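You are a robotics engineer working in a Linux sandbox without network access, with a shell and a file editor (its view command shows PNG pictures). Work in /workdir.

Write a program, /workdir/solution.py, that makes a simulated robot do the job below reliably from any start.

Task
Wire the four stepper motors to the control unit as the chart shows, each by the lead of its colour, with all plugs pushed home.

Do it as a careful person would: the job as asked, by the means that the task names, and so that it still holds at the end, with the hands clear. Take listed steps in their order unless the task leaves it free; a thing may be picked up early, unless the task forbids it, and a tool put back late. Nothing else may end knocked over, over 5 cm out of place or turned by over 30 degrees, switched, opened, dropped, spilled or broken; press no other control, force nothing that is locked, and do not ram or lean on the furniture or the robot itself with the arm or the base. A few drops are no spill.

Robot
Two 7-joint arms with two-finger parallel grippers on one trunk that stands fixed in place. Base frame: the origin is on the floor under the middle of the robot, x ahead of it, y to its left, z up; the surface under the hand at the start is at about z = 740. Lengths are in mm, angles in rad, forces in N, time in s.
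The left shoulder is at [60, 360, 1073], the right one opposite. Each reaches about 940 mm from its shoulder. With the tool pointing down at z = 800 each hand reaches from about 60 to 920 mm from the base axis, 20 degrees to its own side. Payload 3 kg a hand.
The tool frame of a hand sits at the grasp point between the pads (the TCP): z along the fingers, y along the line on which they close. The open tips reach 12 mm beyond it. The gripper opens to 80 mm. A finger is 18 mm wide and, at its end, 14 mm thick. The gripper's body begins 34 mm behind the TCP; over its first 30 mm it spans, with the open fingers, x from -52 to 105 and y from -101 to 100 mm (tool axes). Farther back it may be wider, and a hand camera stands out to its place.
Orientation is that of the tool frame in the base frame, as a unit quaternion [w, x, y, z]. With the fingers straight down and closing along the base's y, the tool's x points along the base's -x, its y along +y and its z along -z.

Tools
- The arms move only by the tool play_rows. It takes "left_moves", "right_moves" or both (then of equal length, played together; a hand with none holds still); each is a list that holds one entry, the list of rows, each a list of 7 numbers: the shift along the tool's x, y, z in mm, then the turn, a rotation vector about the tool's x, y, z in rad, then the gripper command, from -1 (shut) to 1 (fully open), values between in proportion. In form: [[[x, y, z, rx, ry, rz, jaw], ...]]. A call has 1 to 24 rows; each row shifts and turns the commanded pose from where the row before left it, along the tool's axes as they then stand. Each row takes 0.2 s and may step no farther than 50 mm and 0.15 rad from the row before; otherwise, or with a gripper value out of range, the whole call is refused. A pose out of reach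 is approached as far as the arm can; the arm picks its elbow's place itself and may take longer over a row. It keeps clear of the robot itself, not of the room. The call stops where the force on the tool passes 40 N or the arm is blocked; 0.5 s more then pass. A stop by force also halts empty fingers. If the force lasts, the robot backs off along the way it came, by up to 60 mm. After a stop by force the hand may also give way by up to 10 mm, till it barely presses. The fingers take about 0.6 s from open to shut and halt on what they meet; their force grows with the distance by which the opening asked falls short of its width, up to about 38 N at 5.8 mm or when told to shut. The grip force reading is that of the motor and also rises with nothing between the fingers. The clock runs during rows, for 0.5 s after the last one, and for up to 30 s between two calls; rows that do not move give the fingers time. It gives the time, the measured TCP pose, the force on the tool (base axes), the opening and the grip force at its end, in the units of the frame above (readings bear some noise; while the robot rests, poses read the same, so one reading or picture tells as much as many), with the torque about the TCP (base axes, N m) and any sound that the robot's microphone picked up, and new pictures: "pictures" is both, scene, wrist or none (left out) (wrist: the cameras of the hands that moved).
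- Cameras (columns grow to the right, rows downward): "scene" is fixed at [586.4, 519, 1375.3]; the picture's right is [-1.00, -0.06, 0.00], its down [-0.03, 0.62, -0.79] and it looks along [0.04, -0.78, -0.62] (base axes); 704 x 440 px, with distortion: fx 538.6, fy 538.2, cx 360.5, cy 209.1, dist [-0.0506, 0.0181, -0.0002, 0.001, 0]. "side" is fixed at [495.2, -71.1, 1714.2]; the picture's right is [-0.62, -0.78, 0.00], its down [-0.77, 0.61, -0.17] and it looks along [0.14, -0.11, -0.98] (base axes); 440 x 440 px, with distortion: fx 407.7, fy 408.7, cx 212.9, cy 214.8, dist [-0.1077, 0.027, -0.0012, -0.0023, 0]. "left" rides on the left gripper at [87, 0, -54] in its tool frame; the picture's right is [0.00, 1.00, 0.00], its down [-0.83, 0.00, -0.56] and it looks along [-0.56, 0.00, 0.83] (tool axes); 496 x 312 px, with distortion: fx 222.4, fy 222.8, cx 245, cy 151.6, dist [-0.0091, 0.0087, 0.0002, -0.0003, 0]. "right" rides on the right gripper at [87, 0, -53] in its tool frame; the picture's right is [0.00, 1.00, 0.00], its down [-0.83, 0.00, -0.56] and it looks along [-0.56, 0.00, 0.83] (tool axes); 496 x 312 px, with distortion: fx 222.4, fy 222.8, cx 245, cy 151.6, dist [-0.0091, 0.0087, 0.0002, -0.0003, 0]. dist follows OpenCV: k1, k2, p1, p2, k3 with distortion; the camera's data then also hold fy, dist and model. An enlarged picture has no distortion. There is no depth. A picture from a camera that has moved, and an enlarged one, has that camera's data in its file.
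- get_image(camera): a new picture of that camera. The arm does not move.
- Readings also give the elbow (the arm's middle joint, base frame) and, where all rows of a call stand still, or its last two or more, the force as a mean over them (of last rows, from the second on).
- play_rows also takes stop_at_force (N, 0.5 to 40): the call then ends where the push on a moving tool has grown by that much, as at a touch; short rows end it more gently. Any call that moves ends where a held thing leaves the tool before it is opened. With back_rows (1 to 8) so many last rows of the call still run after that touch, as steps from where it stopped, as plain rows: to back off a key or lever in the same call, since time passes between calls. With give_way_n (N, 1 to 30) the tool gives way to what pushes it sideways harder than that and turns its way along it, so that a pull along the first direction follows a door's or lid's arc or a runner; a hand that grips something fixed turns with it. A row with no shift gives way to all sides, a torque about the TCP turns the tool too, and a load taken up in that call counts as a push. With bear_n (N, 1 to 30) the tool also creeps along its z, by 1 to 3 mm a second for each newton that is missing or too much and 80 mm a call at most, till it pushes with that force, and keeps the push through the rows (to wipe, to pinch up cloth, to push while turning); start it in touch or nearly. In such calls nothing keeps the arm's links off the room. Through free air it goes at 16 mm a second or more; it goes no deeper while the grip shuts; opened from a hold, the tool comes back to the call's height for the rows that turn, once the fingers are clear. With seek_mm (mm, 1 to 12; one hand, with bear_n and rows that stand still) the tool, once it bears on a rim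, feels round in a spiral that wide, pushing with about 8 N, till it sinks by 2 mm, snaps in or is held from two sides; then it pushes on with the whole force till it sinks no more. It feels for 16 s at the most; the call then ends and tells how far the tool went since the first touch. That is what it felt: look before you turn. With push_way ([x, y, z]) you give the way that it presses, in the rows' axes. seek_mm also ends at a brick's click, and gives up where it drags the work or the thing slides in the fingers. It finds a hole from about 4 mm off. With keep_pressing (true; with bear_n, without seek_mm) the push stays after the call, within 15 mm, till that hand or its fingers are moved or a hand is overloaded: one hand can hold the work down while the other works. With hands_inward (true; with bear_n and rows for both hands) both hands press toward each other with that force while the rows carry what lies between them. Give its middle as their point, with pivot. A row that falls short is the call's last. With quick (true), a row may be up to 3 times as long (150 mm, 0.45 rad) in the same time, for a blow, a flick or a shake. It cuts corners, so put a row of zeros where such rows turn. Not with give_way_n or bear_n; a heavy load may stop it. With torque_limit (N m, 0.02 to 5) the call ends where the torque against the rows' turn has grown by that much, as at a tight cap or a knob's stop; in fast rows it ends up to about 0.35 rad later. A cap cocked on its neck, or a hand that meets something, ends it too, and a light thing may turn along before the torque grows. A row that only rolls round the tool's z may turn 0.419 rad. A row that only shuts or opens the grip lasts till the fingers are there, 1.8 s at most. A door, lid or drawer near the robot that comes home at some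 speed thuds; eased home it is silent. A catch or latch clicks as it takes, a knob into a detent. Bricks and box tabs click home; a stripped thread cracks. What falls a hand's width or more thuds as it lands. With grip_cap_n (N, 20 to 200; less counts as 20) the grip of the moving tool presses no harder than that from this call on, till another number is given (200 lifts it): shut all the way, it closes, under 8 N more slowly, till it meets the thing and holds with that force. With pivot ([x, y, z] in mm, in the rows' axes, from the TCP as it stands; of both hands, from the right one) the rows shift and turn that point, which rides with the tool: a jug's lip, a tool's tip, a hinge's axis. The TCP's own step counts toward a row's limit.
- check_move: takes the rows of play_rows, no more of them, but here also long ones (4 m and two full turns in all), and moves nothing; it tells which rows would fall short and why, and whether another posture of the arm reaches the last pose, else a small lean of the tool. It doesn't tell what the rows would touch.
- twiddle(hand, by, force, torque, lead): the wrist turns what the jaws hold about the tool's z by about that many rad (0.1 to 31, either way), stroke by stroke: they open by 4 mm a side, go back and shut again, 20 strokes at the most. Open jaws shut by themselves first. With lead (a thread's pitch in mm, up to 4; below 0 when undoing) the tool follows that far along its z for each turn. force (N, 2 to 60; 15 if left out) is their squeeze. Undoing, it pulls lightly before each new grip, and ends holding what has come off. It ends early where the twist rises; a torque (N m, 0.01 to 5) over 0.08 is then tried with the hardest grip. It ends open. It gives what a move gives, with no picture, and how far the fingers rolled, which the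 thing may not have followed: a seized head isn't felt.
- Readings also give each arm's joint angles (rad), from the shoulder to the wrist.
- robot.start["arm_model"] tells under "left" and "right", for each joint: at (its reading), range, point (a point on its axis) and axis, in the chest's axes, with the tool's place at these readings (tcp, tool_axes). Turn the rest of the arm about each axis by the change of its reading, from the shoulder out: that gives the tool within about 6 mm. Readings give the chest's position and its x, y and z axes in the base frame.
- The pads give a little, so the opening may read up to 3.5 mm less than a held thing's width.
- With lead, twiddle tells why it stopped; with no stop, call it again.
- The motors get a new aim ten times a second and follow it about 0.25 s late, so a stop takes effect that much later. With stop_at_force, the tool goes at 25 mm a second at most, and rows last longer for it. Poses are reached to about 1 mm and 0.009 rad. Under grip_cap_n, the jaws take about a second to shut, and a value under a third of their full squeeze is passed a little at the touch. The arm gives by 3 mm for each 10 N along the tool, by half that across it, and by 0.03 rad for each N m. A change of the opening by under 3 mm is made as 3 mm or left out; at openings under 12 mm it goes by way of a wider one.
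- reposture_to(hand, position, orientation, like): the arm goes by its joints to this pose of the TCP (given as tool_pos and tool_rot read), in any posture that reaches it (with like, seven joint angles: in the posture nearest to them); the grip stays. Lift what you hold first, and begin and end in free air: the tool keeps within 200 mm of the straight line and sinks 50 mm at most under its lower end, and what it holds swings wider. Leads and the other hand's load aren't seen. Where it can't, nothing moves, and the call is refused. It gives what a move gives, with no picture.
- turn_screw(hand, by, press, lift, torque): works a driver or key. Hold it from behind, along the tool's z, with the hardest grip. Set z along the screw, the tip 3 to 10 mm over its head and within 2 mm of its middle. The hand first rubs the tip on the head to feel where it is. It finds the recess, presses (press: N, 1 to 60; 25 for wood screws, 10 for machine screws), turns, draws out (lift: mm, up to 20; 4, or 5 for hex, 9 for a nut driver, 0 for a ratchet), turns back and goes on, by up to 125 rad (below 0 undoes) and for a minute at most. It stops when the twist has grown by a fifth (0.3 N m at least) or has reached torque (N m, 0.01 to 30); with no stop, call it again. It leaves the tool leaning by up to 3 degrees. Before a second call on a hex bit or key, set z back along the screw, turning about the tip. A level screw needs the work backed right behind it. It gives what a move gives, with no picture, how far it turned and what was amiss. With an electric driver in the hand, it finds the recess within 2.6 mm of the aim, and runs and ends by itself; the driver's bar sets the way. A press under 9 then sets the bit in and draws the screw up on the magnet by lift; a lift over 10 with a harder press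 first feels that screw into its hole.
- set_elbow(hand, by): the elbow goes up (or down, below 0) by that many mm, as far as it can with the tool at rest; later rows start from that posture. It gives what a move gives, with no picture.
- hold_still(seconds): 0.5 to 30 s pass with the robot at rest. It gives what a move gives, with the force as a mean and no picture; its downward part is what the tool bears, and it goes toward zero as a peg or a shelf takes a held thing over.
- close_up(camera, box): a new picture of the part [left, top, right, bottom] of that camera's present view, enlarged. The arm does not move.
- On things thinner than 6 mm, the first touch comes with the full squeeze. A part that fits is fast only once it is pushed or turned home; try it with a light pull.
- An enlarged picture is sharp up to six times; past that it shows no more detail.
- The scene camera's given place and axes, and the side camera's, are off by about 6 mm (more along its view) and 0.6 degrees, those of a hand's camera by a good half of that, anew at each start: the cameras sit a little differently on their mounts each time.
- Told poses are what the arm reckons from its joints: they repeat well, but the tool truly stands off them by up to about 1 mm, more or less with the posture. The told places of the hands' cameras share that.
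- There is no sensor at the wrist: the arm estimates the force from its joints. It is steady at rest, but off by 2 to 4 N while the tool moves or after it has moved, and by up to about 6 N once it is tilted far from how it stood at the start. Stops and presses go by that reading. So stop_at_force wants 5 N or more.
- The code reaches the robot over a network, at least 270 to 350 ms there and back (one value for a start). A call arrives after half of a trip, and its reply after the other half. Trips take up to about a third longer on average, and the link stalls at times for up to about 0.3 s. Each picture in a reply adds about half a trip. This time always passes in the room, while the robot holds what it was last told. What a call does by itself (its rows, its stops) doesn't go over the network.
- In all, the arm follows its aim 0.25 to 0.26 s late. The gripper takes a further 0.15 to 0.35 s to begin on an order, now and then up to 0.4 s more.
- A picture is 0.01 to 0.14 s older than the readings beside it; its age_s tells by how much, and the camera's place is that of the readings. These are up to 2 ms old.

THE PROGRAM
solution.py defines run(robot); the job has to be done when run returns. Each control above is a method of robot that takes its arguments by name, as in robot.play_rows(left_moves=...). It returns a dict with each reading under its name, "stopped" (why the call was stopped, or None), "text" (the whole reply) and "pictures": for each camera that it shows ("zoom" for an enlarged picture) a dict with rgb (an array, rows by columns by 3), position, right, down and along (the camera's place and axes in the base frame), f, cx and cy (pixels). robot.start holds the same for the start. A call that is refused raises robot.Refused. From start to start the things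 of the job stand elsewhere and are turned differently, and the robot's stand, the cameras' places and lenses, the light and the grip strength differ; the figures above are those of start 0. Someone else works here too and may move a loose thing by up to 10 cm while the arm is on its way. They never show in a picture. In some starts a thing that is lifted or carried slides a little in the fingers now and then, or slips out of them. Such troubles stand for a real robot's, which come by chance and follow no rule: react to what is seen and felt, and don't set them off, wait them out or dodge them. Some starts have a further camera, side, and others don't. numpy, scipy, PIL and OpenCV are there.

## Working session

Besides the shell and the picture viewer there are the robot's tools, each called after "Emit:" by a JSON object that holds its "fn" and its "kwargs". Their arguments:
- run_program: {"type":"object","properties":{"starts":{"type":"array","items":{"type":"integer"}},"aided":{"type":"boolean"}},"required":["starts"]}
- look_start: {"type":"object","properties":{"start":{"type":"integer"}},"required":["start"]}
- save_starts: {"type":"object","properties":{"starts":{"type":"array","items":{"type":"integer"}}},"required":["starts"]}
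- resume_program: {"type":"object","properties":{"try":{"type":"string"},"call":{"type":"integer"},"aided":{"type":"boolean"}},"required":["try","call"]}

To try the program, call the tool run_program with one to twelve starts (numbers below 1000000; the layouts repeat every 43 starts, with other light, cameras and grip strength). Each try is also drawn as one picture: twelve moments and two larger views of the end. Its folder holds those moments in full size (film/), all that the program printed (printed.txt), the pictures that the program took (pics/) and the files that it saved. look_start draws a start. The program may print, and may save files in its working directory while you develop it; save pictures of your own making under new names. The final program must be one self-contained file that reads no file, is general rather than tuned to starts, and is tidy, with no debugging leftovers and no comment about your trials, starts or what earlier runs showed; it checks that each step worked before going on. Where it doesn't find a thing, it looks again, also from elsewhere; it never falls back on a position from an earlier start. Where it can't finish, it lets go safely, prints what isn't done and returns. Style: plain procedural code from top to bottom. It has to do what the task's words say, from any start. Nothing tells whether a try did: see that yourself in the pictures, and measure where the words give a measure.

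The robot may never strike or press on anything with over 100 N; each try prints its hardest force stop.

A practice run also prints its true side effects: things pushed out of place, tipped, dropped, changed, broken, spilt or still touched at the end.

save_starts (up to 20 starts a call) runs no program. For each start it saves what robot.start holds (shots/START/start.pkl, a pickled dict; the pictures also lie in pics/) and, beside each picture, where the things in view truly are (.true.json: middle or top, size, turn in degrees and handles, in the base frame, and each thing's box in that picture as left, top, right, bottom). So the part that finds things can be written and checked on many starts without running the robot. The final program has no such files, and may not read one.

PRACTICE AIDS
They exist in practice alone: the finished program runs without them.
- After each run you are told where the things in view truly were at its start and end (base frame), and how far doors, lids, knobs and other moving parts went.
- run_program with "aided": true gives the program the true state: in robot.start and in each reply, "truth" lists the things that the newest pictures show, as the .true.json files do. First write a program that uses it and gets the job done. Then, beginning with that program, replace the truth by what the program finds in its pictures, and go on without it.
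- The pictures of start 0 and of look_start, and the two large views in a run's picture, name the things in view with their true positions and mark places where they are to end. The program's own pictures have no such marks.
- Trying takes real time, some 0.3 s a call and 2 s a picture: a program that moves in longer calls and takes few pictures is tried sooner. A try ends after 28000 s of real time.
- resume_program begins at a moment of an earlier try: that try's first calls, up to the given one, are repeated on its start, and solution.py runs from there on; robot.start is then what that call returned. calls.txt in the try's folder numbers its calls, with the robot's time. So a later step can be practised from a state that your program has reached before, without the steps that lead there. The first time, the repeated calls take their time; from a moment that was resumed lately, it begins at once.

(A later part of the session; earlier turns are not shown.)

```bash
cd /workdir; cat src/5b_survey.py src/6a_grasp.py
```

```text
# ---------------------------------------------------------------- surveying the leads

def survey_views(job, stops):
    """Pictures of the table in front of the rig. A stop gives both hands' place in rig axes and their tilt."""
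    for hand in HANDS:
        withdraw(job, hand)
    views = []
    for x, y, height, tilt in stops:
        views += look_from(job, {hand: compose(job["rig"], (np.array([x, y + 165. * SIDE[hand], height]),
                                                            hand_rotation(0, tilt))) for hand in HANDS})
    return views


def visible(view, pixels):
    """Whether pixels lie in a hand camera's picture, off the open fingers."""
    return in_picture(view, pixels, 1) & ((pixels[..., 1] < 200) | (abs(pixels[..., 0] - view["cx"]) < 70))


def mean_over_views(views, layer, points):
    total, count = 0., 0.
    for view in views:
        pixels = project(view, points)
        seen = visible(view, pixels)
        total, count = total + seen * sample(view["layers"][layer], pixels), count + seen
    return total / np.maximum(count, 2)


def read_table(job, views):
    """Find the table's front edge and any yellow line that is painted on it."""
    for view in views:
        saturation = cv2.cvtColor(cv2.GaussianBlur(balanced(view), (0, 0), 1), cv2.COLOR_RGB2HSV)[..., 1]
        view["layers"] = {"yellow": np.float32(colour_masks(view)["yellow"]), "floor": np.float32(saturation > .3)}
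    xs, ys = np.arange(-265., -10), np.arange(-400., 400)
    points = to_base(job["rig"], lattice(xs, ys, (0,)))
    floor = np.percentile(mean_over_views(views, "floor", points).reshape(len(xs), -1)[:, 150:600], 15, axis=1) > .3
    floor &= xs < -100
    job["table_edge"] = xs[floor].max() if floor.any() else xs[0]
    yellow = mean_over_views(views, "yellow", points).reshape(len(xs), -1)[xs > job["table_edge"]]
    job["paint"] = ys[ndimage.binary_dilation(ndimage.binary_opening(np.median(yellow, axis=0) > .3, np.ones(9)), np.ones(9))]


def add_layers(job, view):
    """Give a view the maps that the search for plugs and cables reads."""
    hue, saturation, value = cv2.split(cv2.cvtColor(cv2.GaussianBlur(balanced(view), (0, 0), .6), cv2.COLOR_RGB2HSV))
    masks = dict(colour_masks(view), dark=value < .55)
    if len(job["paint"]):
        line = lattice(np.arange(job["table_edge"], 150, .5), np.arange(job["paint"].min(), job["paint"].max(), .5), (0,))
        pixels = project(view, to_base(job["rig"], line)).round().astype(int)
        pixels = pixels[in_picture(view, pixels)]
        masks["yellow"][pixels[:, 1], pixels[:, 0]] = False
    view["layers"] = {name: blurred(mask, .8) for name, mask in masks.items()}
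    for colour in LEADS:
        tint = np.exp(-(wrap(hue - HUES[colour]) / (22 if colour == "green" else 13)) ** 2)
        tint *= np.clip((saturation - .15) / .45, 0, 1) * (value > .25)
        view["layers"]["thin " + colour] = np.minimum(1.4 * cv2.morphologyEx(
            blurred(tint, 1.2), cv2.MORPH_TOPHAT, cv2.getStructuringElement(cv2.MORPH_ELLIPSE, (13, 13))), 1)
        view["layers"]["thick " + colour] = blurred(masks[colour], 3)


def blurred(image, sigma):
    return cv2.GaussianBlur(np.float32(image), (0, 0), sigma)


def lumps(job, views, colour):
    """Places in front of the rig where the views agree on something of this colour that is thicker than a cable."""
    points = to_base(job["rig"], lattice(np.arange(job["table_edge"] + 8, 4, 4), np.arange(-440, 380, 4), np.arange(7, 60, 5)))
    thickness = mean_over_views(views, "thick " + colour, points)
    points = points[np.argsort(-thickness)[:np.sum(thickness > .55)]]
    middles = []
    while len(points):
        middles.append(points[0])
        points = points[np.linalg.norm((points - points[0]) * [1, 1, .6], axis=1) > 14]
    return middles


def body_middle(plug):
    return to_base(plug, [-13, 0, 0])


def upright(plug):
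    """Of a plug's two poses that look the same, the one with its z up."""
    return plug if plug[1][2, 2] >= 0 else (plug[0], plug[1] @ turn("x", 180))


def socket_pose(job, socket):
    return compose(job["rig"], (np.array([1., socket, SOCKET_Z]), np.eye(3)))


def free_sockets(job, colour):
    return [socket for socket in job["wiring"][colour] if socket not in job["plugged"]]


def plug_likeness(views, colour, centres, rotations):
    """How well the views show a loose plug with its body's middle at each centre, turned in each way."""
    parts = ((colour, 1., lattice((-10, 0, 10), (-5, 5), (0,))), ("white", .6, lattice((19, 21), (-3, 3), (2,))),
             ("dark", .25, lattice((-17, -20), (0,), (1,))), (colour, -.6, lattice((-8, 8), (-16, 16), (0,))))
    return sum(weight * mean_over_views(views, layer, centres[:, None, None] + points @ rotations.transpose(0, 2, 1)).mean(axis=-1)
               for layer, weight, points in parts)


def fit_plug(views, colour, guess, spread, reaches, noise):
    """A plug's pose, and the share of its body's and its nose's outline that fits."""
    pose, shares = fit_pose(guess, spread, lambda at, reach: [
        edge for view in views for edge in plug_edges(view, at, reach, colour)], reaches, noise)
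    return pose, np.mean(shares[::2]), np.mean(shares[1::2])


def plug_near(views, colour, middle, yaws):
    """The plug that fits best near a place, and how sure that is, from 0 to about 3."""
    rotations = np.array([turn("z", yaw) @ turn("y", pitch) for yaw in yaws for pitch in (-25, 0, 25)])
    centres = middle + lattice(*[(-4, 0, 4)] * 3)
    centres[:, 2] = np.maximum(centres[:, 2], TABLE_Z + 6.5)
    likeness = plug_likeness(views, colour, centres, rotations) - .05 * abs(rotations[:, 2, 0])
    i, k = np.unravel_index(likeness.argmax(), likeness.shape)
    guess = centres[i] + 13 * rotations[k][:, 0], rotations[k]
    near = [view for view in views if visible(view, project(view, to_base(guess, [[10, 0, 0], [-26, 0, 0]]))).all()]
    if likeness[i, k] < .9 or not near:
        return guess, likeness[i, k]
    pose, body_share, nose_share = fit_plug(near, colour, guess, (4, 4, 4, 12, 12, 12), (5, 4, 3, 2), .7)
    likeness = plug_likeness(views, colour, body_middle(pose)[None], pose[1][None])[0, 0]
    return upright(pose), likeness + body_share + nose_share / 2


def trace_cable(views, colour, plug):
    """Follow a cable from a plug's tail for its whole length. Returns its points and how well they show."""
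    bends = np.radians(lattice((-26, -14, -6, 0, 6, 14, 26), (-14, -6, 0, 6, 14)))
    paths = to_base(plug, TAIL_END + lattice((0,), (-2, 0, 2), (-2, 0, 2)))[:, None]
    angles = np.tile([np.arctan2(-plug[1][1, 0], -plug[1][0, 0]), np.arcsin(-plug[1][2, 0])], (len(paths), 1))
    scores = np.zeros(len(paths))
    for _ in range(CABLE_STEPS):
        parents = np.repeat(np.arange(len(paths)), len(bends))
        yaw, climb = (angles[:, None] + bends).reshape(-1, 2).T
        ends = paths[parents, -1] + CABLE_STEP * np.column_stack([np.cos(yaw) * np.cos(climb),
                                                                  np.sin(yaw) * np.cos(climb), np.sin(climb)])
        totals = (scores[parents] + mean_over_views(views, "thin " + colour, ends) - np.tile(bends ** 2 @ [1, 2], len(paths))
                  - .3 * climb ** 2 - .1 * np.maximum(TABLE_Z + 1 - ends[:, 2], 0))
        order = np.argsort(-totals)[:2000]
        _, first = np.unique(np.column_stack([ends / 1.5, 4 * yaw, 4 * climb])[order].round(), axis=0, return_index=True)
        keep = order[np.sort(first)[:120]]
        paths = np.concatenate([paths[parents[keep]], ends[keep, None]], axis=1)
        angles, scores = np.column_stack([yaw, climb])[keep], totals[keep]
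    return np.maximum(paths[0], [-np.inf, -np.inf, TABLE_Z + 2]), scores[0] / CABLE_STEPS


def joined(first, second):
    """One cable from the first halves of its traces from either end."""
    return np.vstack([first[:CABLE_STEPS // 2 + 1], second[CABLE_STEPS // 2::-1]])


def shows_in(job, views, colour, socket):
    """For each view that has a socket in sight, how much of a plug of this colour it shows there."""
    points = to_base(socket_pose(job, socket), lattice((-22, -16, -10), (-4, 4), (0,)))
    return [sample(view["layers"][colour], project(view, points)).mean() for view in views
            if visible(view, project(view, points)).all()]


def read_lead(job, views, colour, middles):
    """A lead's cable and its loose ends, each with its plug's pose, the cable from there on, and the other plug."""
    seated = [socket_pose(job, socket) for socket in job["wiring"][colour] if socket in job["plugged"]]
    taken = [body_middle(socket_pose(job, socket)) for socket in job["plugged"]]
    if len(seated) == 2:
        return joined(*(trace_cable(views, colour, plug)[0] for plug in seated)), []
    stuck = [socket_pose(job, socket) for socket in free_sockets(job, colour)
             if np.mean(shows_in(job, views, colour, socket) or [0]) > .7]
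    found = [(shifted(plug, np.r_[-2., np.zeros(5)]), 5.) for plug in stuck]
    taken += [body_middle(plug) for plug in stuck]
    for middle in middles:
        if nearest(middle, taken + [body_middle(plug) for plug, _ in found]) > 14:
            plug, sure = plug_near(views, colour, middle, range(0, 360, 12))
            if sure > 2 and nearest(body_middle(plug), taken) > 15:
                found.append((plug, sure))
    if not seated and not found:
        return np.zeros((0, 3)), []
    first = seated[0] if seated else max(found, key=lambda pair: pair[1])[0]
    cable, shows = trace_cable(views, colour, first)
    way = (cable[-2] - cable[-5]) / np.linalg.norm(cable[-2] - cable[-5])
    middle = cable[-1] + 22 * way
    traced = plug_near(views, colour, middle, heading(way) + np.arange(-36, 37, 12))
    doubles_back = np.mean(distances(cable[-20:] * [1, 1, 0], cable[:-30] * [1, 1, 0]) < 4) > .5
    if not doubles_back and nearest(body_middle(traced[0]), taken) > 15:
        found.append(traced)
    second, sure = max((pair for pair in found if nearest(body_middle(pair[0]), body_middle(first)) > 12),
                       key=lambda pair: pair[1] + (nearest(body_middle(pair[0]), middle) < 25), default=(traced[0], 0))
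    if sure > 1.7:
        cable = joined(cable, trace_cable(views, colour, second)[0])
    ends = [] if seated else [{"colour": colour, "plug": first, "other": second, "cable": cable, "seen": True}]
    if sure > 1.7 or shows > .45 and not doubles_back and to_local(job["rig"], middle)[0] > job["table_edge"] + 15:
        ends.append({"colour": colour, "plug": second, "other": first, "cable": cable[::-1], "seen": sure > 1.7})
    return cable, ends


def overhang(job, views, colour):
    """A piece of this colour's cable that runs to the table's front edge, or None."""
    ways = np.array([turn("z", yaw)[:, 0] for yaw in range(-50, 51, 10)])
    starts = lattice((job["table_edge"] + 5,), np.arange(-400, 300, 1.5), (2, 6, 10))
    pieces = to_base(job["rig"], starts[:, None, None] + ways[:, None] * np.arange(0, 25, 3)[:, None]).reshape(-1, 9, 3)
    shows = mean_over_views(views, "thin " + colour, pieces).mean(axis=1)
    log('   overhang',colour,shows.max().round(2),to_local(job['rig'],pieces[shows.argmax(),4]).round())
    return pieces[shows.argmax()] if shows.max() > .5 else None


def account_for_seated(job, views):
    """Strike off any seated plug that the views no longer show, and hide the others from the search for loose ones."""
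    for socket, seat in list(job["plugged"].items()):
        plug, colour = socket_pose(job, socket), seat["colour"]
        if max(shows_in(job, views, colour, socket) or [1]) < .1:
            log('  MISSING',socket)
            del job["plugged"][socket]
            continue
        for view, layer in itertools.product(views, (colour, "thick " + colour)):
            cv2.fillConvexPoly(view["layers"][layer], np.int32(outline(view, plug, BODY, 5.)[2].round()), 0.)


def unbroken(views, colour, piece):
    """How well a cable's colour shows along a short piece at its worst: little where another cable lies on it."""
    shares = []
    for view in views:
        pixels = project(view, piece)
        if visible(view, pixels).all():
            normal = (pixels[-1] - pixels[0]) @ [[0, 1], [-1, 0]]
            band = pixels + np.linspace(-2.5, 2.5, 11)[:, None, None] * normal / np.linalg.norm(normal)
            profile = sample(balanced(view) @ CHROMA[colour], band).max(axis=0)
            shares.append(profile.min() / max(np.median(profile), .05))
    return np.mean(shares) if shares else 1.


def covered_leads(views, cables):
    """Of these cables by colour, the ones that another of them lies on."""
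    covered = set()
    for pair in itertools.combinations(cables, 2):
        lines = [resampled(cables[colour], 4 * CABLE_STEPS) for colour in pair]
        gaps = np.linalg.norm(lines[0][:, None, :2] - lines[1][:, :2], axis=2)
        crossings, count = ndimage.label(gaps < 2.5, np.ones((3, 3)))
        for indices in ndimage.minimum_position(gaps, crossings, range(1, count + 1)):
            share, colour = min((unbroken(views, colour, line[max(index - 10, 0):index + 11]), colour)
                                for colour, line, index in zip(pair, lines, indices))
            if share < .6:
                covered.add(colour)
    return covered


def read_scene(job, views):
    """The leads' cables by colour, their loose ends, those that lie under others or hang off, and other things."""
    if "paint" not in job:
        job["rig"] = refit_rig(views, job["rig"], (4, 3, 2)) or job["rig"]
        read_table(job, views)
    for view in views:
        add_layers(job, view)
    account_for_seated(job, views)
    scene = {"views": views, "cables": {}, "ends": [], "things": [], "overhangs": {}}
    for colour in LEADS:
        middles = lumps(job, views, colour)
        cable, ends = read_lead(job, views, colour, middles)
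        scene["ends"] += ends
        piece = overhang(job, views, colour) if len(ends) < len(free_sockets(job, colour)) else None
        if piece is not None:
            scene["overhangs"][colour] = piece
        if len(cable):
            scene["cables"][colour] = cable
            scene["things"] += [middle for middle in middles if middle[2] < TABLE_Z + 20
                                and nearest(middle, cable) > 14 and nearest(middle, cable[[0, -1]]) > 50]
    scene["covered"] = covered_leads(views, {colour: cable for colour, cable in scene["cables"].items()
                                             if len(free_sockets(job, colour)) == 2})
    return scene


def survey(job):
    """Find the leads. While a loose plug is missing, look again from other places."""
    scenes = []
    for stops in SURVEY_STOPS:
        scenes.append(read_scene(job, survey_views(job, stops)))
        if plugs_seen(scenes[-1]) + len(job["plugged"]) == 2 * len(LEADS):
            break
    return max(scenes, key=plugs_seen)


def plugs_seen(scene):
    return sum(end["seen"] for end in scene["ends"])
# ---------------------------------------------------------------- choosing a grasp

HAND_BODY = np.vstack([lattice((-21, 0, 21), np.linspace(-102, 102, 21), (-34,)), lattice((-24, 24), (-102, 102), (-48,)),
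                       lattice((-30, 30), np.linspace(-95, 95, 11), (-90,)),
                       lattice((-52, -40, -29), (-17, 0, 17), (-46,)),
                       lattice((96,), (-13, 13), (-50,)), lattice((77, 109), (-13, 13), (-64,))])
PLUG_POINTS = np.vstack([lattice(np.linspace(-26, 0, 5), (-8, 0, 8), (6.5,)), lattice((9,), (-5, 5), (4,)), [[-33, 0, 3]]])
FINGER_POINTS = np.vstack([lattice((-8.5, 8.5), (0, 14), (12,)), lattice((-9.5, 9.5), (0, 14.5), (10, -6)),
                           lattice((-10.5, 10.5), (26,), (-25,))])


def finger_points(width):
    half = FINGER_POINTS + [0, width / 2, 0]
    return np.vstack([half, half * [1, -1, 1]])


def rig_boxes(job):
    """What the hand must stay clear of, as the lower and upper corners of boxes in rig axes."""
    boxes = [((-1, -250, -50), (70, 250, 11)), ((0, -97, -50), UNIT_BOX[1])]
    for y in MOTORS:
        boxes += [((0, y - 13, -50), (16, y + 13, 53)), ((14, y - 22, -50), (58, y + 22, 68)),
                  ((26, y - 9, -50), (46, y + 9, 96))]
    for socket in job["plugged"]:
        boxes.append(((-34, socket - 8, -50), (0, socket + 8, SOCKET_Z + 6.5)))
    return np.array(boxes, float)


def rig_clearance(job, tool, width):
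    points = to_local(job["rig"], to_base(tool, np.vstack([HAND_BODY, finger_points(width)])))[:, None]
    boxes = rig_boxes(job)
    return np.maximum(boxes[:, 0] - points, points - boxes[:, 1]).max(axis=2).min()


def reach_margin(hand, tool):
    """How far the arm is from being stretched out, in mm; below zero also where the wrist can't turn so far."""
    offset = wrist_offset(hand, tool)
    along = offset @ tool[1][:, 2]
    twist = wrap(SIDE[hand] * (heading(tool[1][:, 1]) - 90 - heading(offset)) + 45)
    return min(719 - np.hypot(np.sqrt(offset @ offset - along ** 2) - 88, along), 2 * (140 - abs(twist)))


def obstacles(scene, colour, piece, end):
    """Points along the cables and points on solid things, but for a piece of one cable and for one end's plug."""
    cables = [np.zeros((0, 3))]
    for other, cable in scene["cables"].items():
        points = resampled(cable, 2 * CABLE_STEPS)
        cables.append(points[(distances(points, cable) < 10) & ((distances(points, piece) > 7) | (other != colour))])
    solids = [to_base(other["plug"], PLUG_POINTS) for other in scene["ends"] if other is not end]
    solids += [thing + lattice((-7, 7), (-7, 7), (0,)) for thing in scene["things"]]
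    return np.vstack(cables), np.vstack([np.zeros((0, 3)), *solids])


def finger_room(points, tool, width):
    """How far points lie outside of the space that the open fingers sweep, or enclose, on their way down."""
    across = tool[1][:, 1] * [1, 1, 0] / np.linalg.norm(tool[1][:2, 1])
    ahead = np.array([across[1], -across[0], 0])
    x, y, z = ((points - to_base(tool, [0, 0, 12])) @ np.column_stack([ahead, across, UP])).T
    lean = np.maximum(z, 0) * np.tan(np.arcsin(ahead @ tool[1][:, 2]))
    outside = [abs(x + lean / 2) - 9.5 - abs(lean) / 2, abs(y) - width / 2 - 14.5 - np.clip(.6 * (z - 18), 0, 12), -z]
    return np.max(outside, axis=0).min(initial=50.)


def crowding(job, cables, solids, tool, width):
    """The cost of what lies in the way of a grasp, and of having tried it before."""
    clearance = rig_clearance(job, tool, width)
    if clearance < 2:
        return np.inf
    return (max(0., 5 - clearance) / 2 + 1.2 * max(0., 5 - finger_room(cables, tool, width))
            + 4 * max(0., 2 - finger_room(solids, tool, width)) + 8 * np.sum(distances(job["tried"], tool[0]) < 8))


def above_table(tool, width, gap):
    """The tool drawn back along its fingers till they are a gap over the table, and by how much it rose."""
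    rise = max(0., TABLE_Z + gap - to_base(tool, finger_points(width))[:, 2].min())
    return (tool[0] + rise * tool[1][:, 2] / tool[1][2, 2], tool[1]), rise


def held_pose(tool, plug):
    """Where a plug will be, in tool axes, once the pads have shut on it."""
    return to_local(tool, plug[0]) * [1, 0, 1], FINGERS_DOWN @ turn("y", np.degrees(np.arcsin(plug[1][:, 0] @ tool[1][:, 2])))


def tool_for(target, held, offset):
    """The tool's pose that puts the held plug at an offset from a target pose."""
    return compose((to_base(target, offset), target[1]), inverse(held))


def best_grip(job, scene, end, plug, socket, hands):
    """The cheapest grip on a plug's body, nose away from the camera, by a hand that reaches any socket given."""
    cables, solids = obstacles(scene, end["colour"], end["cable"][:6], end)
    yaw, pitch, lean = Rotation.from_matrix(plug[1]).as_euler("ZYX", degrees=True)
    best = {"cost": np.inf}
    for back, gap, tilt, roll, skew in itertools.product((13.8, 17), (22, 19.5), (11, 5, 0, 17, 24),
                                                         (0, -4, 4, -8, 8, -12, 12), (0, -12, 12, -22, 22)):
        cost = (back - 13.8) + (22 - gap) + (abs(tilt - 11) + abs(roll)) / 6 + (abs(skew) + abs(lean - roll)) / 8
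        if abs(lean - roll) > 24 or cost > best["cost"]:
            continue
        width = gap + .42 * abs(skew) + .15 * abs(lean - roll)
        rotation = hand_rotation(yaw + skew, tilt + np.clip(-pitch, -20, 6), roll)
        tool, rise = above_table((to_base(plug, [-back, 0, 0]) - 7.5 * rotation[:, 2], rotation), width, .6)
        if rise + abs(roll) / 7 > 7.3:
            continue
        cost += rise / 2 + crowding(job, cables, solids, tool, width)
        seated = tool_for(socket_pose(job, socket), held_pose(tool, plug), [0, 0, 0]) if socket else tool
        if cost >= best["cost"] or socket and rig_clearance(job, seated, 26) < 1.5:
            continue
        for hand in hands:
            margin = min(reach_margin(hand, tool), reach_margin(hand, seated))
            total = cost + max(0., 40 - margin) / 15
            if margin > 4 and total < best["cost"]:
                best = {"cost": total, "hand": hand, "tool": tool, "width": width}
    return best
```

```bash
cd /workdir; cat src/6b_drag.py src/6c_plan.py
```

```text
# ---------------------------------------------------------------- foreseeing how a lead moves

LINKS = 27
PLUG_FRICTION, CABLE_FRICTION = 1.1e-3, 8e-5
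MOMENTS = np.linspace(0, 1, 11)[1:]
DRAG_LIFT, LOOP_LIFT = 10., 35.


def flat(job, points):
    """Points seen from above, as complex numbers in rig axes."""
    return to_local(job["rig"], points) @ [1, 1j, 0]


def lifted(job, places, heights):
    return to_base(job["rig"], np.stack(np.broadcast_arrays(places.real, places.imag, heights), -1))


def lying_plug(job, front, back):
    """The pose of a plug that lies on the table with the two ends of its body at these places."""
    return lifted(job, front, 6.5), job["rig"][1] @ turn("z", np.angle(front - back, deg=True))


def chain_of(end):
    """The joints of a chain that stands for a lead, from this end on. Its first and last link are the plugs."""
    line = np.vstack([to_base(end["plug"], [-26, 0, 0]), end["cable"], to_base(end["other"], [-26, 0, 0])])
    return np.vstack([end["plug"][0], resampled(line, LINKS - 1), end["other"][0]])


def slide(job, end, link, middles, directions, caught):
    """How a lead slides over the table while one link is led along several tracks, and after it is let go.

    The chain is springy, rubs on the table and stops at the rig. It rests in the shape of a U, or as it
    lies if it is caught on something. The link's middles and directions come by moment and track; the
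    joints are returned by moment and track as well.
    """
    chain = chain_of(end)
    joints = np.tile(flat(job, chain), (middles.shape[1], 1))
    lengths, angles = abs(np.diff(joints[0])), np.unwrap(np.angle(np.diff(joints[0])))
    state = np.tile(np.r_[joints[0, 0].real, joints[0, 0].imag, angles], (len(joints), 1))
    bending = np.column_stack([np.zeros((LINKS - 1, 2)), np.diff(np.eye(LINKS), axis=0)])
    rest = np.exp(-((np.arange(LINKS - 1) - (LINKS - 2) / 2) / 2.9) ** 4)
    rest *= np.pi / rest.sum() * np.sign(angles[LINKS // 2 + 3] - angles[LINKS // 2 - 3])
    rest = np.diff(angles) if caught else rest
    stiffness = bending.T @ bending + np.diag([0, 0] + [.05] * LINKS)
    low, behind = chain[:, 2] < TABLE_Z + 12, np.tri(LINKS + 1, LINKS, -1)
    friction = CABLE_FRICTION * low
    friction[[0, 1, -2, -1]] = PLUG_FRICTION
    if len(free_sockets(job, end["colour"])) == 1:
        friction[-2:] = 1.
    course, moved = [joints], .3
    for moment in range(len(middles) + 4):
        led = (abs(np.arange(LINKS + 1) - link - .5) < 1) & (moment < len(middles))
        rubbing = friction * ((abs(np.arange(LINKS + 1) - link - .5) > 5) | ~led.any()) + 1e-7
        goals = joints.copy()
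        if led.any():
            goals[:, led] = middles[moment, :, None] + np.outer(directions[moment], [-.5, .5]) * lengths[link]
        for _ in range(6):
            weights = np.where(led, .05, rubbing / (moved + .01)) * np.ones(joints.shape)
            wall = .01 * ((joints.real > -2) & (abs(joints.imag) < 250) & low)
            pull = weights * (goals - joints) - wall * (joints.real + 2)
            turning = behind * (1j * lengths * np.exp(1j * state[:, 2:]))[:, None]
            motion = np.concatenate([np.broadcast_to([1, 1j], (*joints.shape, 2)), turning], axis=2)
            motion = np.concatenate([motion.real, motion.imag], axis=1)
            forces = np.hstack([pull.real, pull.imag])[:, None] @ motion - ((state @ bending.T - rest) @ bending)[:, None]
            resistance = (motion.transpose(0, 2, 1) * np.hstack([weights + wall, weights])[:, None]) @ motion
            state = state + np.linalg.solve(resistance + stiffness, forces.transpose(0, 2, 1))[..., 0]
            joints = state[:, :2] @ [[1], [1j]] + (lengths * np.exp(1j * state[:, 2:])) @ behind.T
            moved = abs(joints - course[-1])
        course.append(joints)
    return np.array(course)


def is_caught(job, end):
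    """Whether something holds a lead as it lies, since left to itself it would spring elsewhere."""
    course = slide(job, end, 0, np.zeros((0, 1)), np.zeros((0, 1)), False)
    return abs(course[-1] - course[0]).max() > 30


def cable_pinches(job, scene, colour, piece):
    """Ways to pinch a piece of a lead's cable, each with its cost, hand, tool pose and opening."""
    place, way, pinches = piece.mean(axis=0), piece[-1] - piece[0], []
    cables, solids = obstacles(scene, colour, piece, None)
    for about in (0, 180):
        best = {"cost": 18.}
        for tilt, skew in itertools.product((0, 11), (0, -15, 15, -30, 30, -45, 45)):
            rotation, width = hand_rotation(heading(way) + about + skew, tilt), 16 + (skew / 12) ** 2
            tool, _ = above_table((place - 6 * rotation[:, 2], rotation), width, 0.)
            hand = max(HANDS, key=lambda hand: reach_margin(hand, tool))
            cost = (tilt / 11 + abs(skew) / 10 + max(0., 60 - reach_margin(hand, tool)) / 10
                    + max(0., place[2] - TABLE_Z - 12) / 5 + crowding(job, cables, solids, tool, width))
            if cost < best["cost"] and reach_margin(hand, tool) > 10:
                best = {"cost": cost, "hand": hand, "tool": tool, "width": width, "piece": piece,
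                        "direction": heading(way) + skew}
        pinches += [best] if "tool" in best else []
    return pinches


def holds_on(job, scene, end):
    """Ways to take hold of a lead by one of its links, the cheapest first."""
    chain = chain_of(end)
    grip = best_grip(job, scene, end, end["plug"], None, HANDS) if end["seen"] else {}
    holds = [dict(grip, link=0, direction=heading(grip["tool"][1][:, 1]) + 90)] if "tool" in grip else []
    for link in range(2, LINKS - 7):
        piece = resampled(chain[link - 1:link + 3], 13)[2:-2]
        if flat(job, piece[4]).real > job["table_edge"] + 5 and nearest(piece[4], end["cable"]) < 5:
            holds += [dict(pinch, link=link, cost=pinch["cost"] + link / 5)
                      for pinch in cable_pinches(job, scene, end["colour"], piece)]
    return sorted(holds, key=lambda hold: hold["cost"])


def lying_cost(job, others, plug, socket):
    """How awkward a plug would be to take to its socket from this pose, with a margin for a poor forecast."""
    x, y, _ = to_local(job["rig"], body_middle(plug))
    yaw = heading(plug[1][:, 0])
    tool = np.append(body_middle(plug)[:2], TABLE_Z + 13), hand_rotation(yaw, 11)
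    seated = tool_for(socket_pose(job, socket), (np.array([-14., 0., 12.]), FINGERS_DOWN @ turn("y", 24)), [0, 0, 0])
    margin = max(min(reach_margin(hand, tool), reach_margin(hand, seated) + 20) for hand in HANDS)
    astray = abs(wrap(yaw - heading(job["rig"][1][:, 0])))
    return (max(0., x + 55 + min(60., astray)) / 3 + max(0., astray - 125) / 4
            + max(0., job["table_edge"] + 50 - x) + max(0., abs(y) - 250) + max(0., 25 - margin)
            + max(0., 14 - finger_room(others, tool, 22)) / 1.5 + abs(y - socket) / 60)


def brushing(course, places, reach):
    """For each track, how much closer than a reach, and than before, the lead comes to these places."""
    gaps = np.minimum(abs(course[..., None] - places).min(axis=2), reach)
    return (gaps[0] - gaps.min(axis=0)).max(axis=1, initial=0.)


def rings(lines, places):
    """For each line, whether it lies around any of these places."""
    return np.any(abs(np.diff(np.unwrap(np.angle(lines[:, None] - places[:, None]))).sum(axis=2)) > 4, axis=1)


def rings_a_thing(job, scene, colour):
    return rings(flat(job, scene["cables"][colour])[None], flat(job, np.reshape(scene["things"], (-1, 3))))[0]


def side_effects(job, scene, end, course, aloft):
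    """For each track, the cost of what the lead sweeps along or ends around, and of how far it leaves the table."""
    things = flat(job, np.reshape(scene["things"], (-1, 3)))
    plugs = flat(job, np.reshape([body_middle(other["plug"]) for other in scene["ends"] if other["colour"] != end["colour"]], (-1, 3)))
    beyond = np.maximum(job["table_edge"] + np.r_[40, 40, np.full(LINKS - 3, 8), 40, 40] - course.real, 0).max(axis=2)
    landing = np.maximum(26 - abs(course[-1][:, aloft, None] - things), 0).max(axis=(1, 2), initial=0.)
    return (2.5 * (brushing(course[..., ~aloft], things, 22) + landing) + 70 * rings(course[-1], things)
            + .4 * brushing(course, plugs, 16) + .8 * (beyond.max(axis=0) - beyond[0]))


def passable(job, hold, path):
    return all(reach_margin(hold["hand"], pose) > 10 and rig_clearance(job, pose, hold["width"]) > 2 for pose in path)


def best_drag(job, scene, end, socket, limit):
    """The cheapest way, under a limit, to draw a plug to where it is easy to grip, and its lead off any thing."""
    joints = flat(job, chain_of(end))
    anchored = len(free_sockets(job, end["colour"])) == 1
    lift = LOOP_LIFT if rings_a_thing(job, scene, end["colour"]) else DRAG_LIFT
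    others = np.vstack(obstacles(dict(scene, ends=[other for other in scene["ends"] if other["colour"] != end["colour"]]),
                                 end["colour"], end["cable"], None))
    ways, lengths, swings = lattice(np.radians(np.arange(0, 360, 30)), (25, 50, 85, 130), np.radians([-35, 0, 35])).T
    best, links, caught = {"cost": limit}, [], is_caught(job, end)
    for hold in holds_on(job, scene, end):
        link, tool = hold["link"], hold["tool"]
        if hold["cost"] > best["cost"] or len(links) == 8 or link in links or (
                lift == LOOP_LIFT and nearest(tool[0], scene["things"]) > 45):
            continue
        links.append(link)
        shifts, start = lengths * np.exp(1j * ways), joints[link:link + 2].mean()
        slack = max(.8 * abs(np.diff(joints[link:-1])).sum(), abs(start - joints[-2])) if anchored else np.inf
        possible = np.flatnonzero((abs(start + shifts - joints[-2]) < slack) & ((start + shifts).real < -20))
        direction = np.radians(hold["direction"] - heading(job["rig"][1][:, 0]))
        course = slide(job, end, link, start + np.outer(MOMENTS, shifts[possible]),
                       np.exp(1j * (direction + np.outer(MOMENTS, swings[possible]))), caught)
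        aloft = (abs(np.arange(LINKS + 1) - link - .5) < 7) & (lift == LOOP_LIFT)
        costs = hold["cost"] + lengths[possible] / 25 + 2 * abs(swings[possible]) + side_effects(job, scene, end, course, aloft)
        for cost, shape, k in zip(costs, course[-1], possible):
            if cost < best["cost"]:
                own = np.vstack([lifted(job, shape[5:], 10.), lifted(job, (shape[5:] + shape[4:-1]) / 2, 10.)])
                cost += lying_cost(job, np.vstack([others, own]), lying_plug(job, *shape[:2]), socket)
            if cost < best["cost"]:
                path = [(tool[0] + share * (lifted(job, shifts[k], 0.) - job["rig"][0]) + lift * UP,
                         turn("z", share * np.degrees(swings[k])) @ tool[1]) for share in np.linspace(0, 1, 6)]
                path.append((path[-1][0] + (3 - lift) * UP, path[-1][1]))
                hits = [finger_room(others, pose, 4 if link else 16) < 0 for pose in path[1:]]
                cost += (1 - np.argmax(hits) / len(hits)) * lengths[k] / 5 * any(hits)
                if cost < best["cost"] and passable(job, hold, path):
                    best = dict(hold, cost=cost, path=path, log=(link, int(np.degrees(ways[k])), int(lengths[k]), int(np.degrees(swings[k])), lift, show(job, lying_plug(job, *shape[:2]))), shape=shape)
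    return best


def best_haul(job, scene, colour):
    """A way to haul in a lead that hangs over the table's edge: up towards the rig, then down to one side."""
    piece = scene["overhangs"][colour]
    y = next((socket for socket in job["wiring"][colour] if socket in job["plugged"]), flat(job, piece[0]).imag)
    outward = np.sign(sum(job["wiring"][colour]))
    for pinch in sorted(cable_pinches(job, scene, colour, piece), key=lambda pinch: pinch["cost"]):
        for side, hand in itertools.product((outward, -outward), HANDS):
            arc = to_base(job["rig"], [[-10, y + 20 * side, 170], [-25, y + 120 * side, 125], [-50, y + 160 * side, 55]])
            path = [(place, pinch["tool"][1]) for place in (pinch["tool"][0] + LOOP_LIFT * UP, *arc)]
            if abs(y + 160 * side) < 320 and passable(job, dict(pinch, hand=hand), [pinch["tool"], *path]):
                return dict(pinch, hand=hand, path=path, colour=colour)
    return None


# ---------------------------------------------------------------- choosing the next step

def in_mouth(job, plug, socket):
    return np.all(abs(to_local(socket_pose(job, socket), plug[0]) + [5, 0, 0]) < [9, 7, 11])


def is_long(job, colour):
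    return np.ptp(job["wiring"][colour]) > 160


def socket_for(job, end):
    """The socket that a loose end belongs in: the one that it sticks in, or else the one that leaves no loop."""
    sockets = sorted(free_sockets(job, end["colour"]))
    for socket in sockets:
        if in_mouth(job, end["plug"], socket):
            return socket
    left = (end["plug"][0] - end["other"][0]) @ np.cross(UP, end["plug"][1][:, 0] + end["other"][1][:, 0]) > 0
    return sockets[-1] if left else sockets[0]


def delay_for(job, scene, end, socket):
    """How much sooner other steps should come.

    A long lead spans the table once it is in, and a short one roofs over what lies between its sockets. So
    the short leads go into their motors first, then the long leads are wired, and then the short ones. A
    lead that lies under another one waits for that.
    """
    colour = end["colour"]
    if in_mouth(job, end["plug"], socket):
        return -20.
    if len(free_sockets(job, colour)) == 1:
        return 0. if is_long(job, colour) else 90.
    if is_long(job, colour):
        return (16. if socket in PORTS else 12.) + 18 * (colour in scene["covered"])
    return (35. if socket in PORTS else 10.) + 18 * (colour in scene["covered"])


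def hindrance(job, scene, end, socket):
    """The cost of the plugs that should go first and that this lead will roof over once the end is in."""
    colour = end["colour"]
    places = flat(job, np.reshape([body_middle(other["plug"]) for other in scene["ends"] if other["colour"] != colour and (
        is_long(job, other["colour"]) or len(free_sockets(job, other["colour"])) == 2)], (-1, 3)))
    if len(free_sockets(job, colour)) == 2:
        return 12. * np.any((places.real > -130) & (abs(places.imag - socket) < 26))
    ys = job["wiring"][colour]
    inside = places.real > -190 + 120 * ((places.imag - np.mean(ys)) / (np.ptp(ys) / 2 + 25)) ** 2
    return 18. * np.sum(inside & (abs(places.imag - np.mean(ys)) < np.ptp(ys) / 2 + 25))


def choose_step(job, scene):
    """The best next step: to plug an end in, or to drag or haul a lead first. None if there is no way on."""
    for colour in scene["overhangs"]:
        haul = best_haul(job, scene, colour)
        if haul:
            return haul
    best = {"cost": np.inf}
    for end in sorted(scene["ends"], key=lambda end: delay_for(job, scene, end, socket_for(job, end))):
        socket = socket_for(job, end)
        delay = delay_for(job, scene, end, socket)
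        if delay >= best["cost"]:
            break
        step = best_grip(job, scene, end, end["plug"], socket, HANDS) if end["seen"] else {"cost": np.inf}
        effort = step["cost"] + max(0., step["cost"] - 12) + 70 * rings_a_thing(job, scene, end["colour"])
        cost = delay + effort + hindrance(job, scene, end, socket)
        log('   grip',end['colour'],socket,show(job,end['plug']),delay,round(step['cost'],1),round(cost,1))
        anchored = len(free_sockets(job, end["colour"])) == 1
        delay += 0 if anchored else 10
        if effort > 9 and delay < best["cost"] and not in_mouth(job, end["plug"], socket):
            drag = best_drag(job, scene, end, socket, min(effort - 5, 150.))
            log('   drag',end['colour'],socket,round(drag['cost'],1),drag.get('log'))
            if "path" in drag:
                step, cost = drag, min(cost, delay + drag["cost"] / (4 if anchored else 2))
        if cost < best["cost"]:
            best = dict(step, cost=cost, end=end, colour=end["colour"], socket=socket)
    return best if "end" in best else None
```

```bash
cd /workdir; cat src/7_handling.py; cat build.sh
```

```text
# ---------------------------------------------------------------- picking, dragging and plugging

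PLUG_CORNERS = np.vstack([lattice((-26, 0), (-8, 8), (-6.5, 6.5)), [[NOSE_LENGTH, 0, 0]]])
PAD_MIDDLE = np.array([0., 0., 6.])


def see_plug(job, hand, colour, plug):
    """A loose plug's exact pose from close by, or None where it isn't there any more."""
    view = look_closely(job, hand, to_base(plug, PLUG_CORNERS), 9)
    fits = [fit_plug([view], colour, (plug[0], plug[1] @ turn("x", roll)), (3, 3, 2, 20, 10, 10), (5, 3, 2, 1, .5), .5)
            for roll in (0, 90)]
    pose, body_share, _ = max(fits, key=lambda fit: 2 * fit[1] + fit[2])
    log('  see',['%.2f %.2f'%f[1:] for f in fits],show(job,pose))
    return upright(pose) if body_share > .5 else None


def see_cable(job, hand, colour, piece):
    """How far a piece of cable lies aside from where it is thought to be, or None where it isn't seen."""
    view = look_closely(job, hand, piece, 15)
    across = np.cross(UP, piece[-1] - piece[0])
    offsets = np.outer(np.arange(-9, 9.1, .5), across / np.linalg.norm(across))
    mask = blurred(colour_masks(view)[colour], pixels_per_mm(view, piece[0]))
    shows = sample(mask, project(view, piece + offsets[:, None])).mean(axis=1) - np.linalg.norm(offsets, axis=1) / 60
    log('  cable',offsets[shows.argmax()].round(1),round(shows.max(),2))
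    return offsets[shows.argmax()] if shows.max() > .25 else None


def holds_plug(job, hand):
    return 14 < opening(job, hand) < 16.5


def see_held_plug(view, colour, held):
    """The pose of the held plug in tool axes, also if it has swivelled between the pads, or None."""
    fits = []
    for swivel in (0, -10, 10, -20, 20, -30, 30, -40, 40):
        guess = compose((PAD_MIDDLE, turn("y", swivel)), (held[0] - PAD_MIDDLE, held[1]))
        fits.append(fit_plug([view], colour, compose(view["tool"], guess), (4, 1, 3, 4, 8, 4), (3, 2, 1, .6, .4), .5))
        if fits[-1][1] > .8:
            break
    pose, body_share, nose_share = max(fits, key=lambda fit: fit[1] + fit[2] / 6)
    held = compose(inverse(view["tool"]), pose)
    log('  held',held[0].round(1),Rotation.from_matrix(FINGERS_DOWN@held[1]).as_rotvec(degrees=True).round(1),round(body_share,2),round(nose_share,2))
    return held if body_share + nose_share / 6 > .6 else None


def see_socket(job, hand, colour, held, socket):
    """The held plug's pose in tool axes and the socket's pose, both from one picture; None for what isn't seen."""
    guess = socket_pose(job, socket)
    points = np.vstack([to_base(compose(tool_pose(job, hand), held), PLUG_CORNERS), to_base(guess, lattice((0,), (-7, 7), (-5, 5)))])
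    view = look_closely(job, hand, points, 4)
    pose, (share,) = fit_pose(guess, (1, 3, 3, .2, .2, .2),
                              lambda at, reach: rim_edges(view, at, reach, socket not in PORTS), (3.5, 2, 1, .5), .5)
    log('  socket',to_local(guess,pose[0]).round(1),round(share,2))
    return see_held_plug(view, colour, held), pose if share > .7 else None


def see_depth(job, hand, colour, mouth):
    """How far the body of the plug in a socket is past the mouth, seen from over it, or None."""
    view = look_closely(job, hand, to_base(mouth, PLUG_CORNERS), 6)
    pose, body_share, _ = fit_plug([view], colour, mouth, (4, 1, .7, 3, 3, 3), (3, 2, 1, .5), .5)
    log('  seated',to_local(mouth,pose[0]).round(1),show(job,pose),round(body_share,2))
    return to_local(mouth, pose[0])[0] if body_share > .5 else None


def hover(job, hand, tool):
    """Bring an empty hand over a grasp, near enough for a close look. Returns whether nothing stopped it."""
    aim_jaws(job, hand, 44)
    return travel(job, hand, raised(tool, max(CLOSE_HEIGHT, tool[0][2] - TABLE_Z + 45)), CLEAR_HEIGHT, settle=2)


def come_down(job, hand, tool, width):
    """Lower the open fingers to a grasp, feeling the way at the end. Returns how far short they stay."""
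    aim_jaws(job, hand, width)
    if (move(job, {hand: [raised(tool, CLOSE_HEIGHT), (tool[0] + 20 * UP, tool[1])]}, speed=70., settle=2)
            and move(job, {hand: [(tool[0] + 5 * UP, tool[1])]}, speed=12., stop_at_force=8)):
        move(job, {hand: [tool]}, speed=7., settle=1, stop_at_force=6)
    log('  down',(tool_pose(job,hand)[0]-tool[0]).round(1),force(job,hand),(job['readings']['stopped'] or '')[:60])
    return tool_pose(job, hand)[0][2] - tool[0][2]


def let_go(job, hand, width):
    """Open the fingers a little and take the hand straight up."""
    set_jaws(job, hand, width)
    move(job, {hand: [raised(tool_pose(job, hand), CLOSE_HEIGHT)]}, speed=60., settle=2)


def put_down(job, hand):
    """Lay whatever the hand holds on the table, away from the rig."""
    place, rotation = tool_pose(job, hand)
    if opening(job, hand) > 1:
        x, y, height = to_local(job["rig"], place)
        clear = to_base(job["rig"], [np.clip(x, -170., -110.), y, height])
        move(job, {hand: [(clear, rotation), (np.append(clear[:2], TABLE_Z + 36), rotation)]}, speed=50.)
        move(job, {hand: [(np.append(clear[:2], TABLE_Z + 19), rotation)]}, speed=12., stop_at_force=6)
    let_go(job, hand, 26)


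def tip_over(job, hand, plug):
    """Roll a plug that stands on its narrow side onto its wide one, with a finger, away from the rig."""
    tool = np.append(body_middle(plug)[:2], TABLE_Z + 22), hand_rotation(heading(plug[1][:, 0]))
    way = tool[1][:, 1] * -np.sign(tool[1][:, 1] @ job["rig"][1][:, 0])
    if rig_clearance(job, tool, 23) > 2 and come_down(job, hand, tool, 23) < 3:
        move(job, {hand: [(tool[0] + aside * way + up * UP, tool[1])
                          for aside, up in ((5.5, 0), (10.5, 3.8), (16, 5.5), (23, 5.5))]}, speed=12.)
    log('  tipped')
    let_go(job, hand, 30)


def grip_plug(job, scene, step, socket):
    """Shut the fingers on a loose plug, fit for a socket if one is given. Returns the plug's pose, or None."""
    hand, end = step["hand"], step["end"]
    plug = see_plug(job, hand, end["colour"], end["plug"]) if hover(job, hand, step["tool"]) else None
    if plug is None:
        return None
    if plug[1][2, 2] < .6:
        tip_over(job, hand, plug)
        return None
    grip = best_grip(job, scene, end, plug, socket, [hand])
    if "tool" not in grip:
        log('  no grip')
        return None
    log('  grasp',round(grip['cost'],1),show(job,(grip['tool'][0],grip['tool'][1]@FINGERS_DOWN)))
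    if come_down(job, hand, grip["tool"], grip["width"]) < 4:
        set_jaws(job, hand, 0)
    log('  shut',opening(job,hand),job['readings'][hand+'_grasp_force'])
    if holds_plug(job, hand):
        return plug
    let_go(job, hand, grip["width"])
    return None


def pinch_cable(job, step):
    """Shut the fingers on a cable. Returns whether they hold it."""
    hand, tool = step["hand"], step["tool"]
    offset = see_cable(job, hand, step["colour"], step["piece"]) if hover(job, hand, tool) else None
    if offset is None:
        return False
    come_down(job, hand, (tool[0] + offset - .5 * UP, tool[1]), step["width"])
    set_jaws(job, hand, 0)
    log('  pinch',opening(job,hand))
    if .6 < opening(job, hand) < 5.5:
        return True
    let_go(job, hand, step["width"])
    return False


def drag_clear(job, scene, step):
    """Take a lead by its cable or by a plug and draw it over the table."""
    hand, path = step["hand"], step["path"]
    if pinch_cable(job, step) if "piece" in step else grip_plug(job, scene, step, None) is not None:
        move(job, {hand: path}, speed=60., stop_at_force=9)
        log('  dragged',opening(job,hand),force(job,hand),job['readings']['stopped'])
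        let_go(job, hand, step["width"])


def sighting_pose(job, socket, held, offset):
    """A tool pose from which the camera sees the socket over the held plug: the flatter its view, the lower."""
    return tool_for(socket_pose(job, socket), held, offset - 22 * max(0., held[1][2, 0] - .17) * UP)


def carry(job, step, plug):
    """Lift the gripped plug and bring it before its socket. Returns its pose in tool axes, or None."""
    hand, colour, socket = step["hand"], step["colour"], step["socket"]
    tool = tool_pose(job, hand)
    held = held_pose(tool, plug)
    away = tool[0] - 16 * in_mouth(job, plug, socket) * job["rig"][1][:, 0], tool[1]
    if not move(job, {hand: [away, raised(away, CLOSE_HEIGHT)]}, speed=60., settle=1) or not holds_plug(job, hand):
        return None
    view = look_closely(job, hand, to_base(compose(tool_pose(job, hand), held), PLUG_CORNERS), 6)
    held = see_held_plug(view, colour, held)
    if held is None:
        return None
    goal = sighting_pose(job, socket, held, SIGHTING_OFFSETS[0])
    return held if travel(job, hand, goal, CLOSE_HEIGHT, speed=110., settle=3) else None


def push_along(job, hand, held, distance, **options):
    """Move the held plug slowly along its nose. Returns whether nothing stopped it."""
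    count = int(abs(distance) / 1.5) + 1
    row = [*(held[1][:, 0] * distance / count).tolist(), 0., 0., 0., job["jaw"][hand]]
    return play(job, {hand: [row] * count + still_rows(job, hand, 1)}, **options)


def depth_in(job, hand, held, mouth):
    return to_local(mouth, compose(tool_pose(job, hand), held)[0])[0]


def push_home(job, hand, held, mouth):
    """Feed the nose into the mouth and push till the plug snaps in, then ease off. Returns whether it did."""
    for depth, speed in ((-17, 25.), (-12.5, 8.)):
        move(job, {hand: [tool_for(mouth, held, [depth, 0, 0])]}, speed, settle=3)
    pre=to_local(mouth, compose(tool_pose(job, hand), held)[0]).round(1)
    free = push_along(job, hand, held, 5.5, stop_at_force=10)
    log('  enter',pre,free,round(depth_in(job, hand, held, mouth),1),force(job,hand))
    if not free and depth_in(job, hand, held, mouth) < -8.5:
        play(job, {hand: still_rows(job, hand, 2)}, bear_n=10, seek_mm=3, push_way=held[1][:, 0].tolist())
        log('  seek',to_local(mouth, compose(tool_pose(job, hand), held)[0]).round(1),job['readings']['text'][-200:])
        if "snap" in job["readings"]["text"] or depth_in(job, hand, held, mouth) < -8.5:
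            return "snap" in job["readings"]["text"]
    aim = depth_in(job, hand, held, mouth)
    for goal in (4., 7., 10.):
        free = push_along(job, hand, held, goal - aim)
        snapped, aim = "snap" in job["readings"]["text"], goal
        log('  push',goal,free,snapped,to_local(mouth, compose(tool_pose(job, hand), held)[0]).round(1),force(job,hand))
        if snapped or not free:
            break
    if free:
        push_along(job, hand, held, min(0., depth_in(job, hand, held, mouth) + .7 - aim))
    return snapped


def can_seat(job, hand, held, socket):
    """Whether the hand gets the plug into its socket as it holds it now."""
    seated = tool_for(socket_pose(job, socket), held, [0, 0, 0])
    return holds_plug(job, hand) and reach_margin(hand, seated) > -3 and rig_clearance(job, seated, 22) > 0


def plug_in(job, scene, step):
    """Take a loose plug to its socket, push it home and let go."""
    hand, colour, socket = step["hand"], step["colour"], step["socket"]
    plug = grip_plug(job, scene, step, socket)
    if plug is None:
        return
    held = carry(job, step, plug)
    for offset in SIGHTING_OFFSETS:
        if held is None or not can_seat(job, hand, held, socket):
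            break
        sighting = sighting_pose(job, socket, held, offset)
        if np.linalg.norm(sighting[0] - tool_pose(job, hand)[0]) > 3:
            move(job, {hand: [sighting]}, speed=25., settle=3)
        before, (held, mouth) = held, see_socket(job, hand, colour, held, socket)
        if held is None or mouth is None or angle_between(before[1], held[1]) > 4 or not can_seat(job, hand, held, socket):
            continue
        if push_home(job, hand, held, mouth):
            let_go(job, hand, 26)
            depth = see_depth(job, hand, colour, mouth)
            if depth is None or depth > -4.5:
                job["plugged"][socket] = {"colour": colour, "hand": hand, "from": tool_pose(job, hand),
                                          "mouth": mouth, "depth": depth}
            return
        push_along(job, hand, held, -18 - depth_in(job, hand, held, mouth))
    log('  put down',opening(job,hand))
    put_down(job, hand)


def clear_for(job, hand):
    """Take the other hand out of this one's way."""
    other = HANDS[hand == "left"]
    withdraw(job, other)
    move(job, {other: [rest_pose(other)]}, speed=220.)


def check_seated(job):
    """Look once more at each plug that was pushed home, and strike off any that has come out since."""
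    for socket, seat in sorted(job["plugged"].items(), key=lambda item: (item[1]["hand"], item[0])):
        hand = seat["hand"]
        clear_for(job, hand)
        aim_jaws(job, hand, 26)
        if seat["depth"] is not None and travel(job, hand, seat["from"], CLEAR_HEIGHT, settle=2):
            depth = see_depth(job, hand, seat["colour"], seat["mouth"])
            log('  recheck',socket,round(seat['depth'],1),depth and round(depth,1))
            if depth is None or depth < min(seat["depth"] - 2, -1.2):
                del job["plugged"][socket]


#!/bin/bash
cd /workdir; cat src/[1-8]*.py ${1:-src/9_run.py} > solution.py; python3 -m py_compile solution.py && echo built
```

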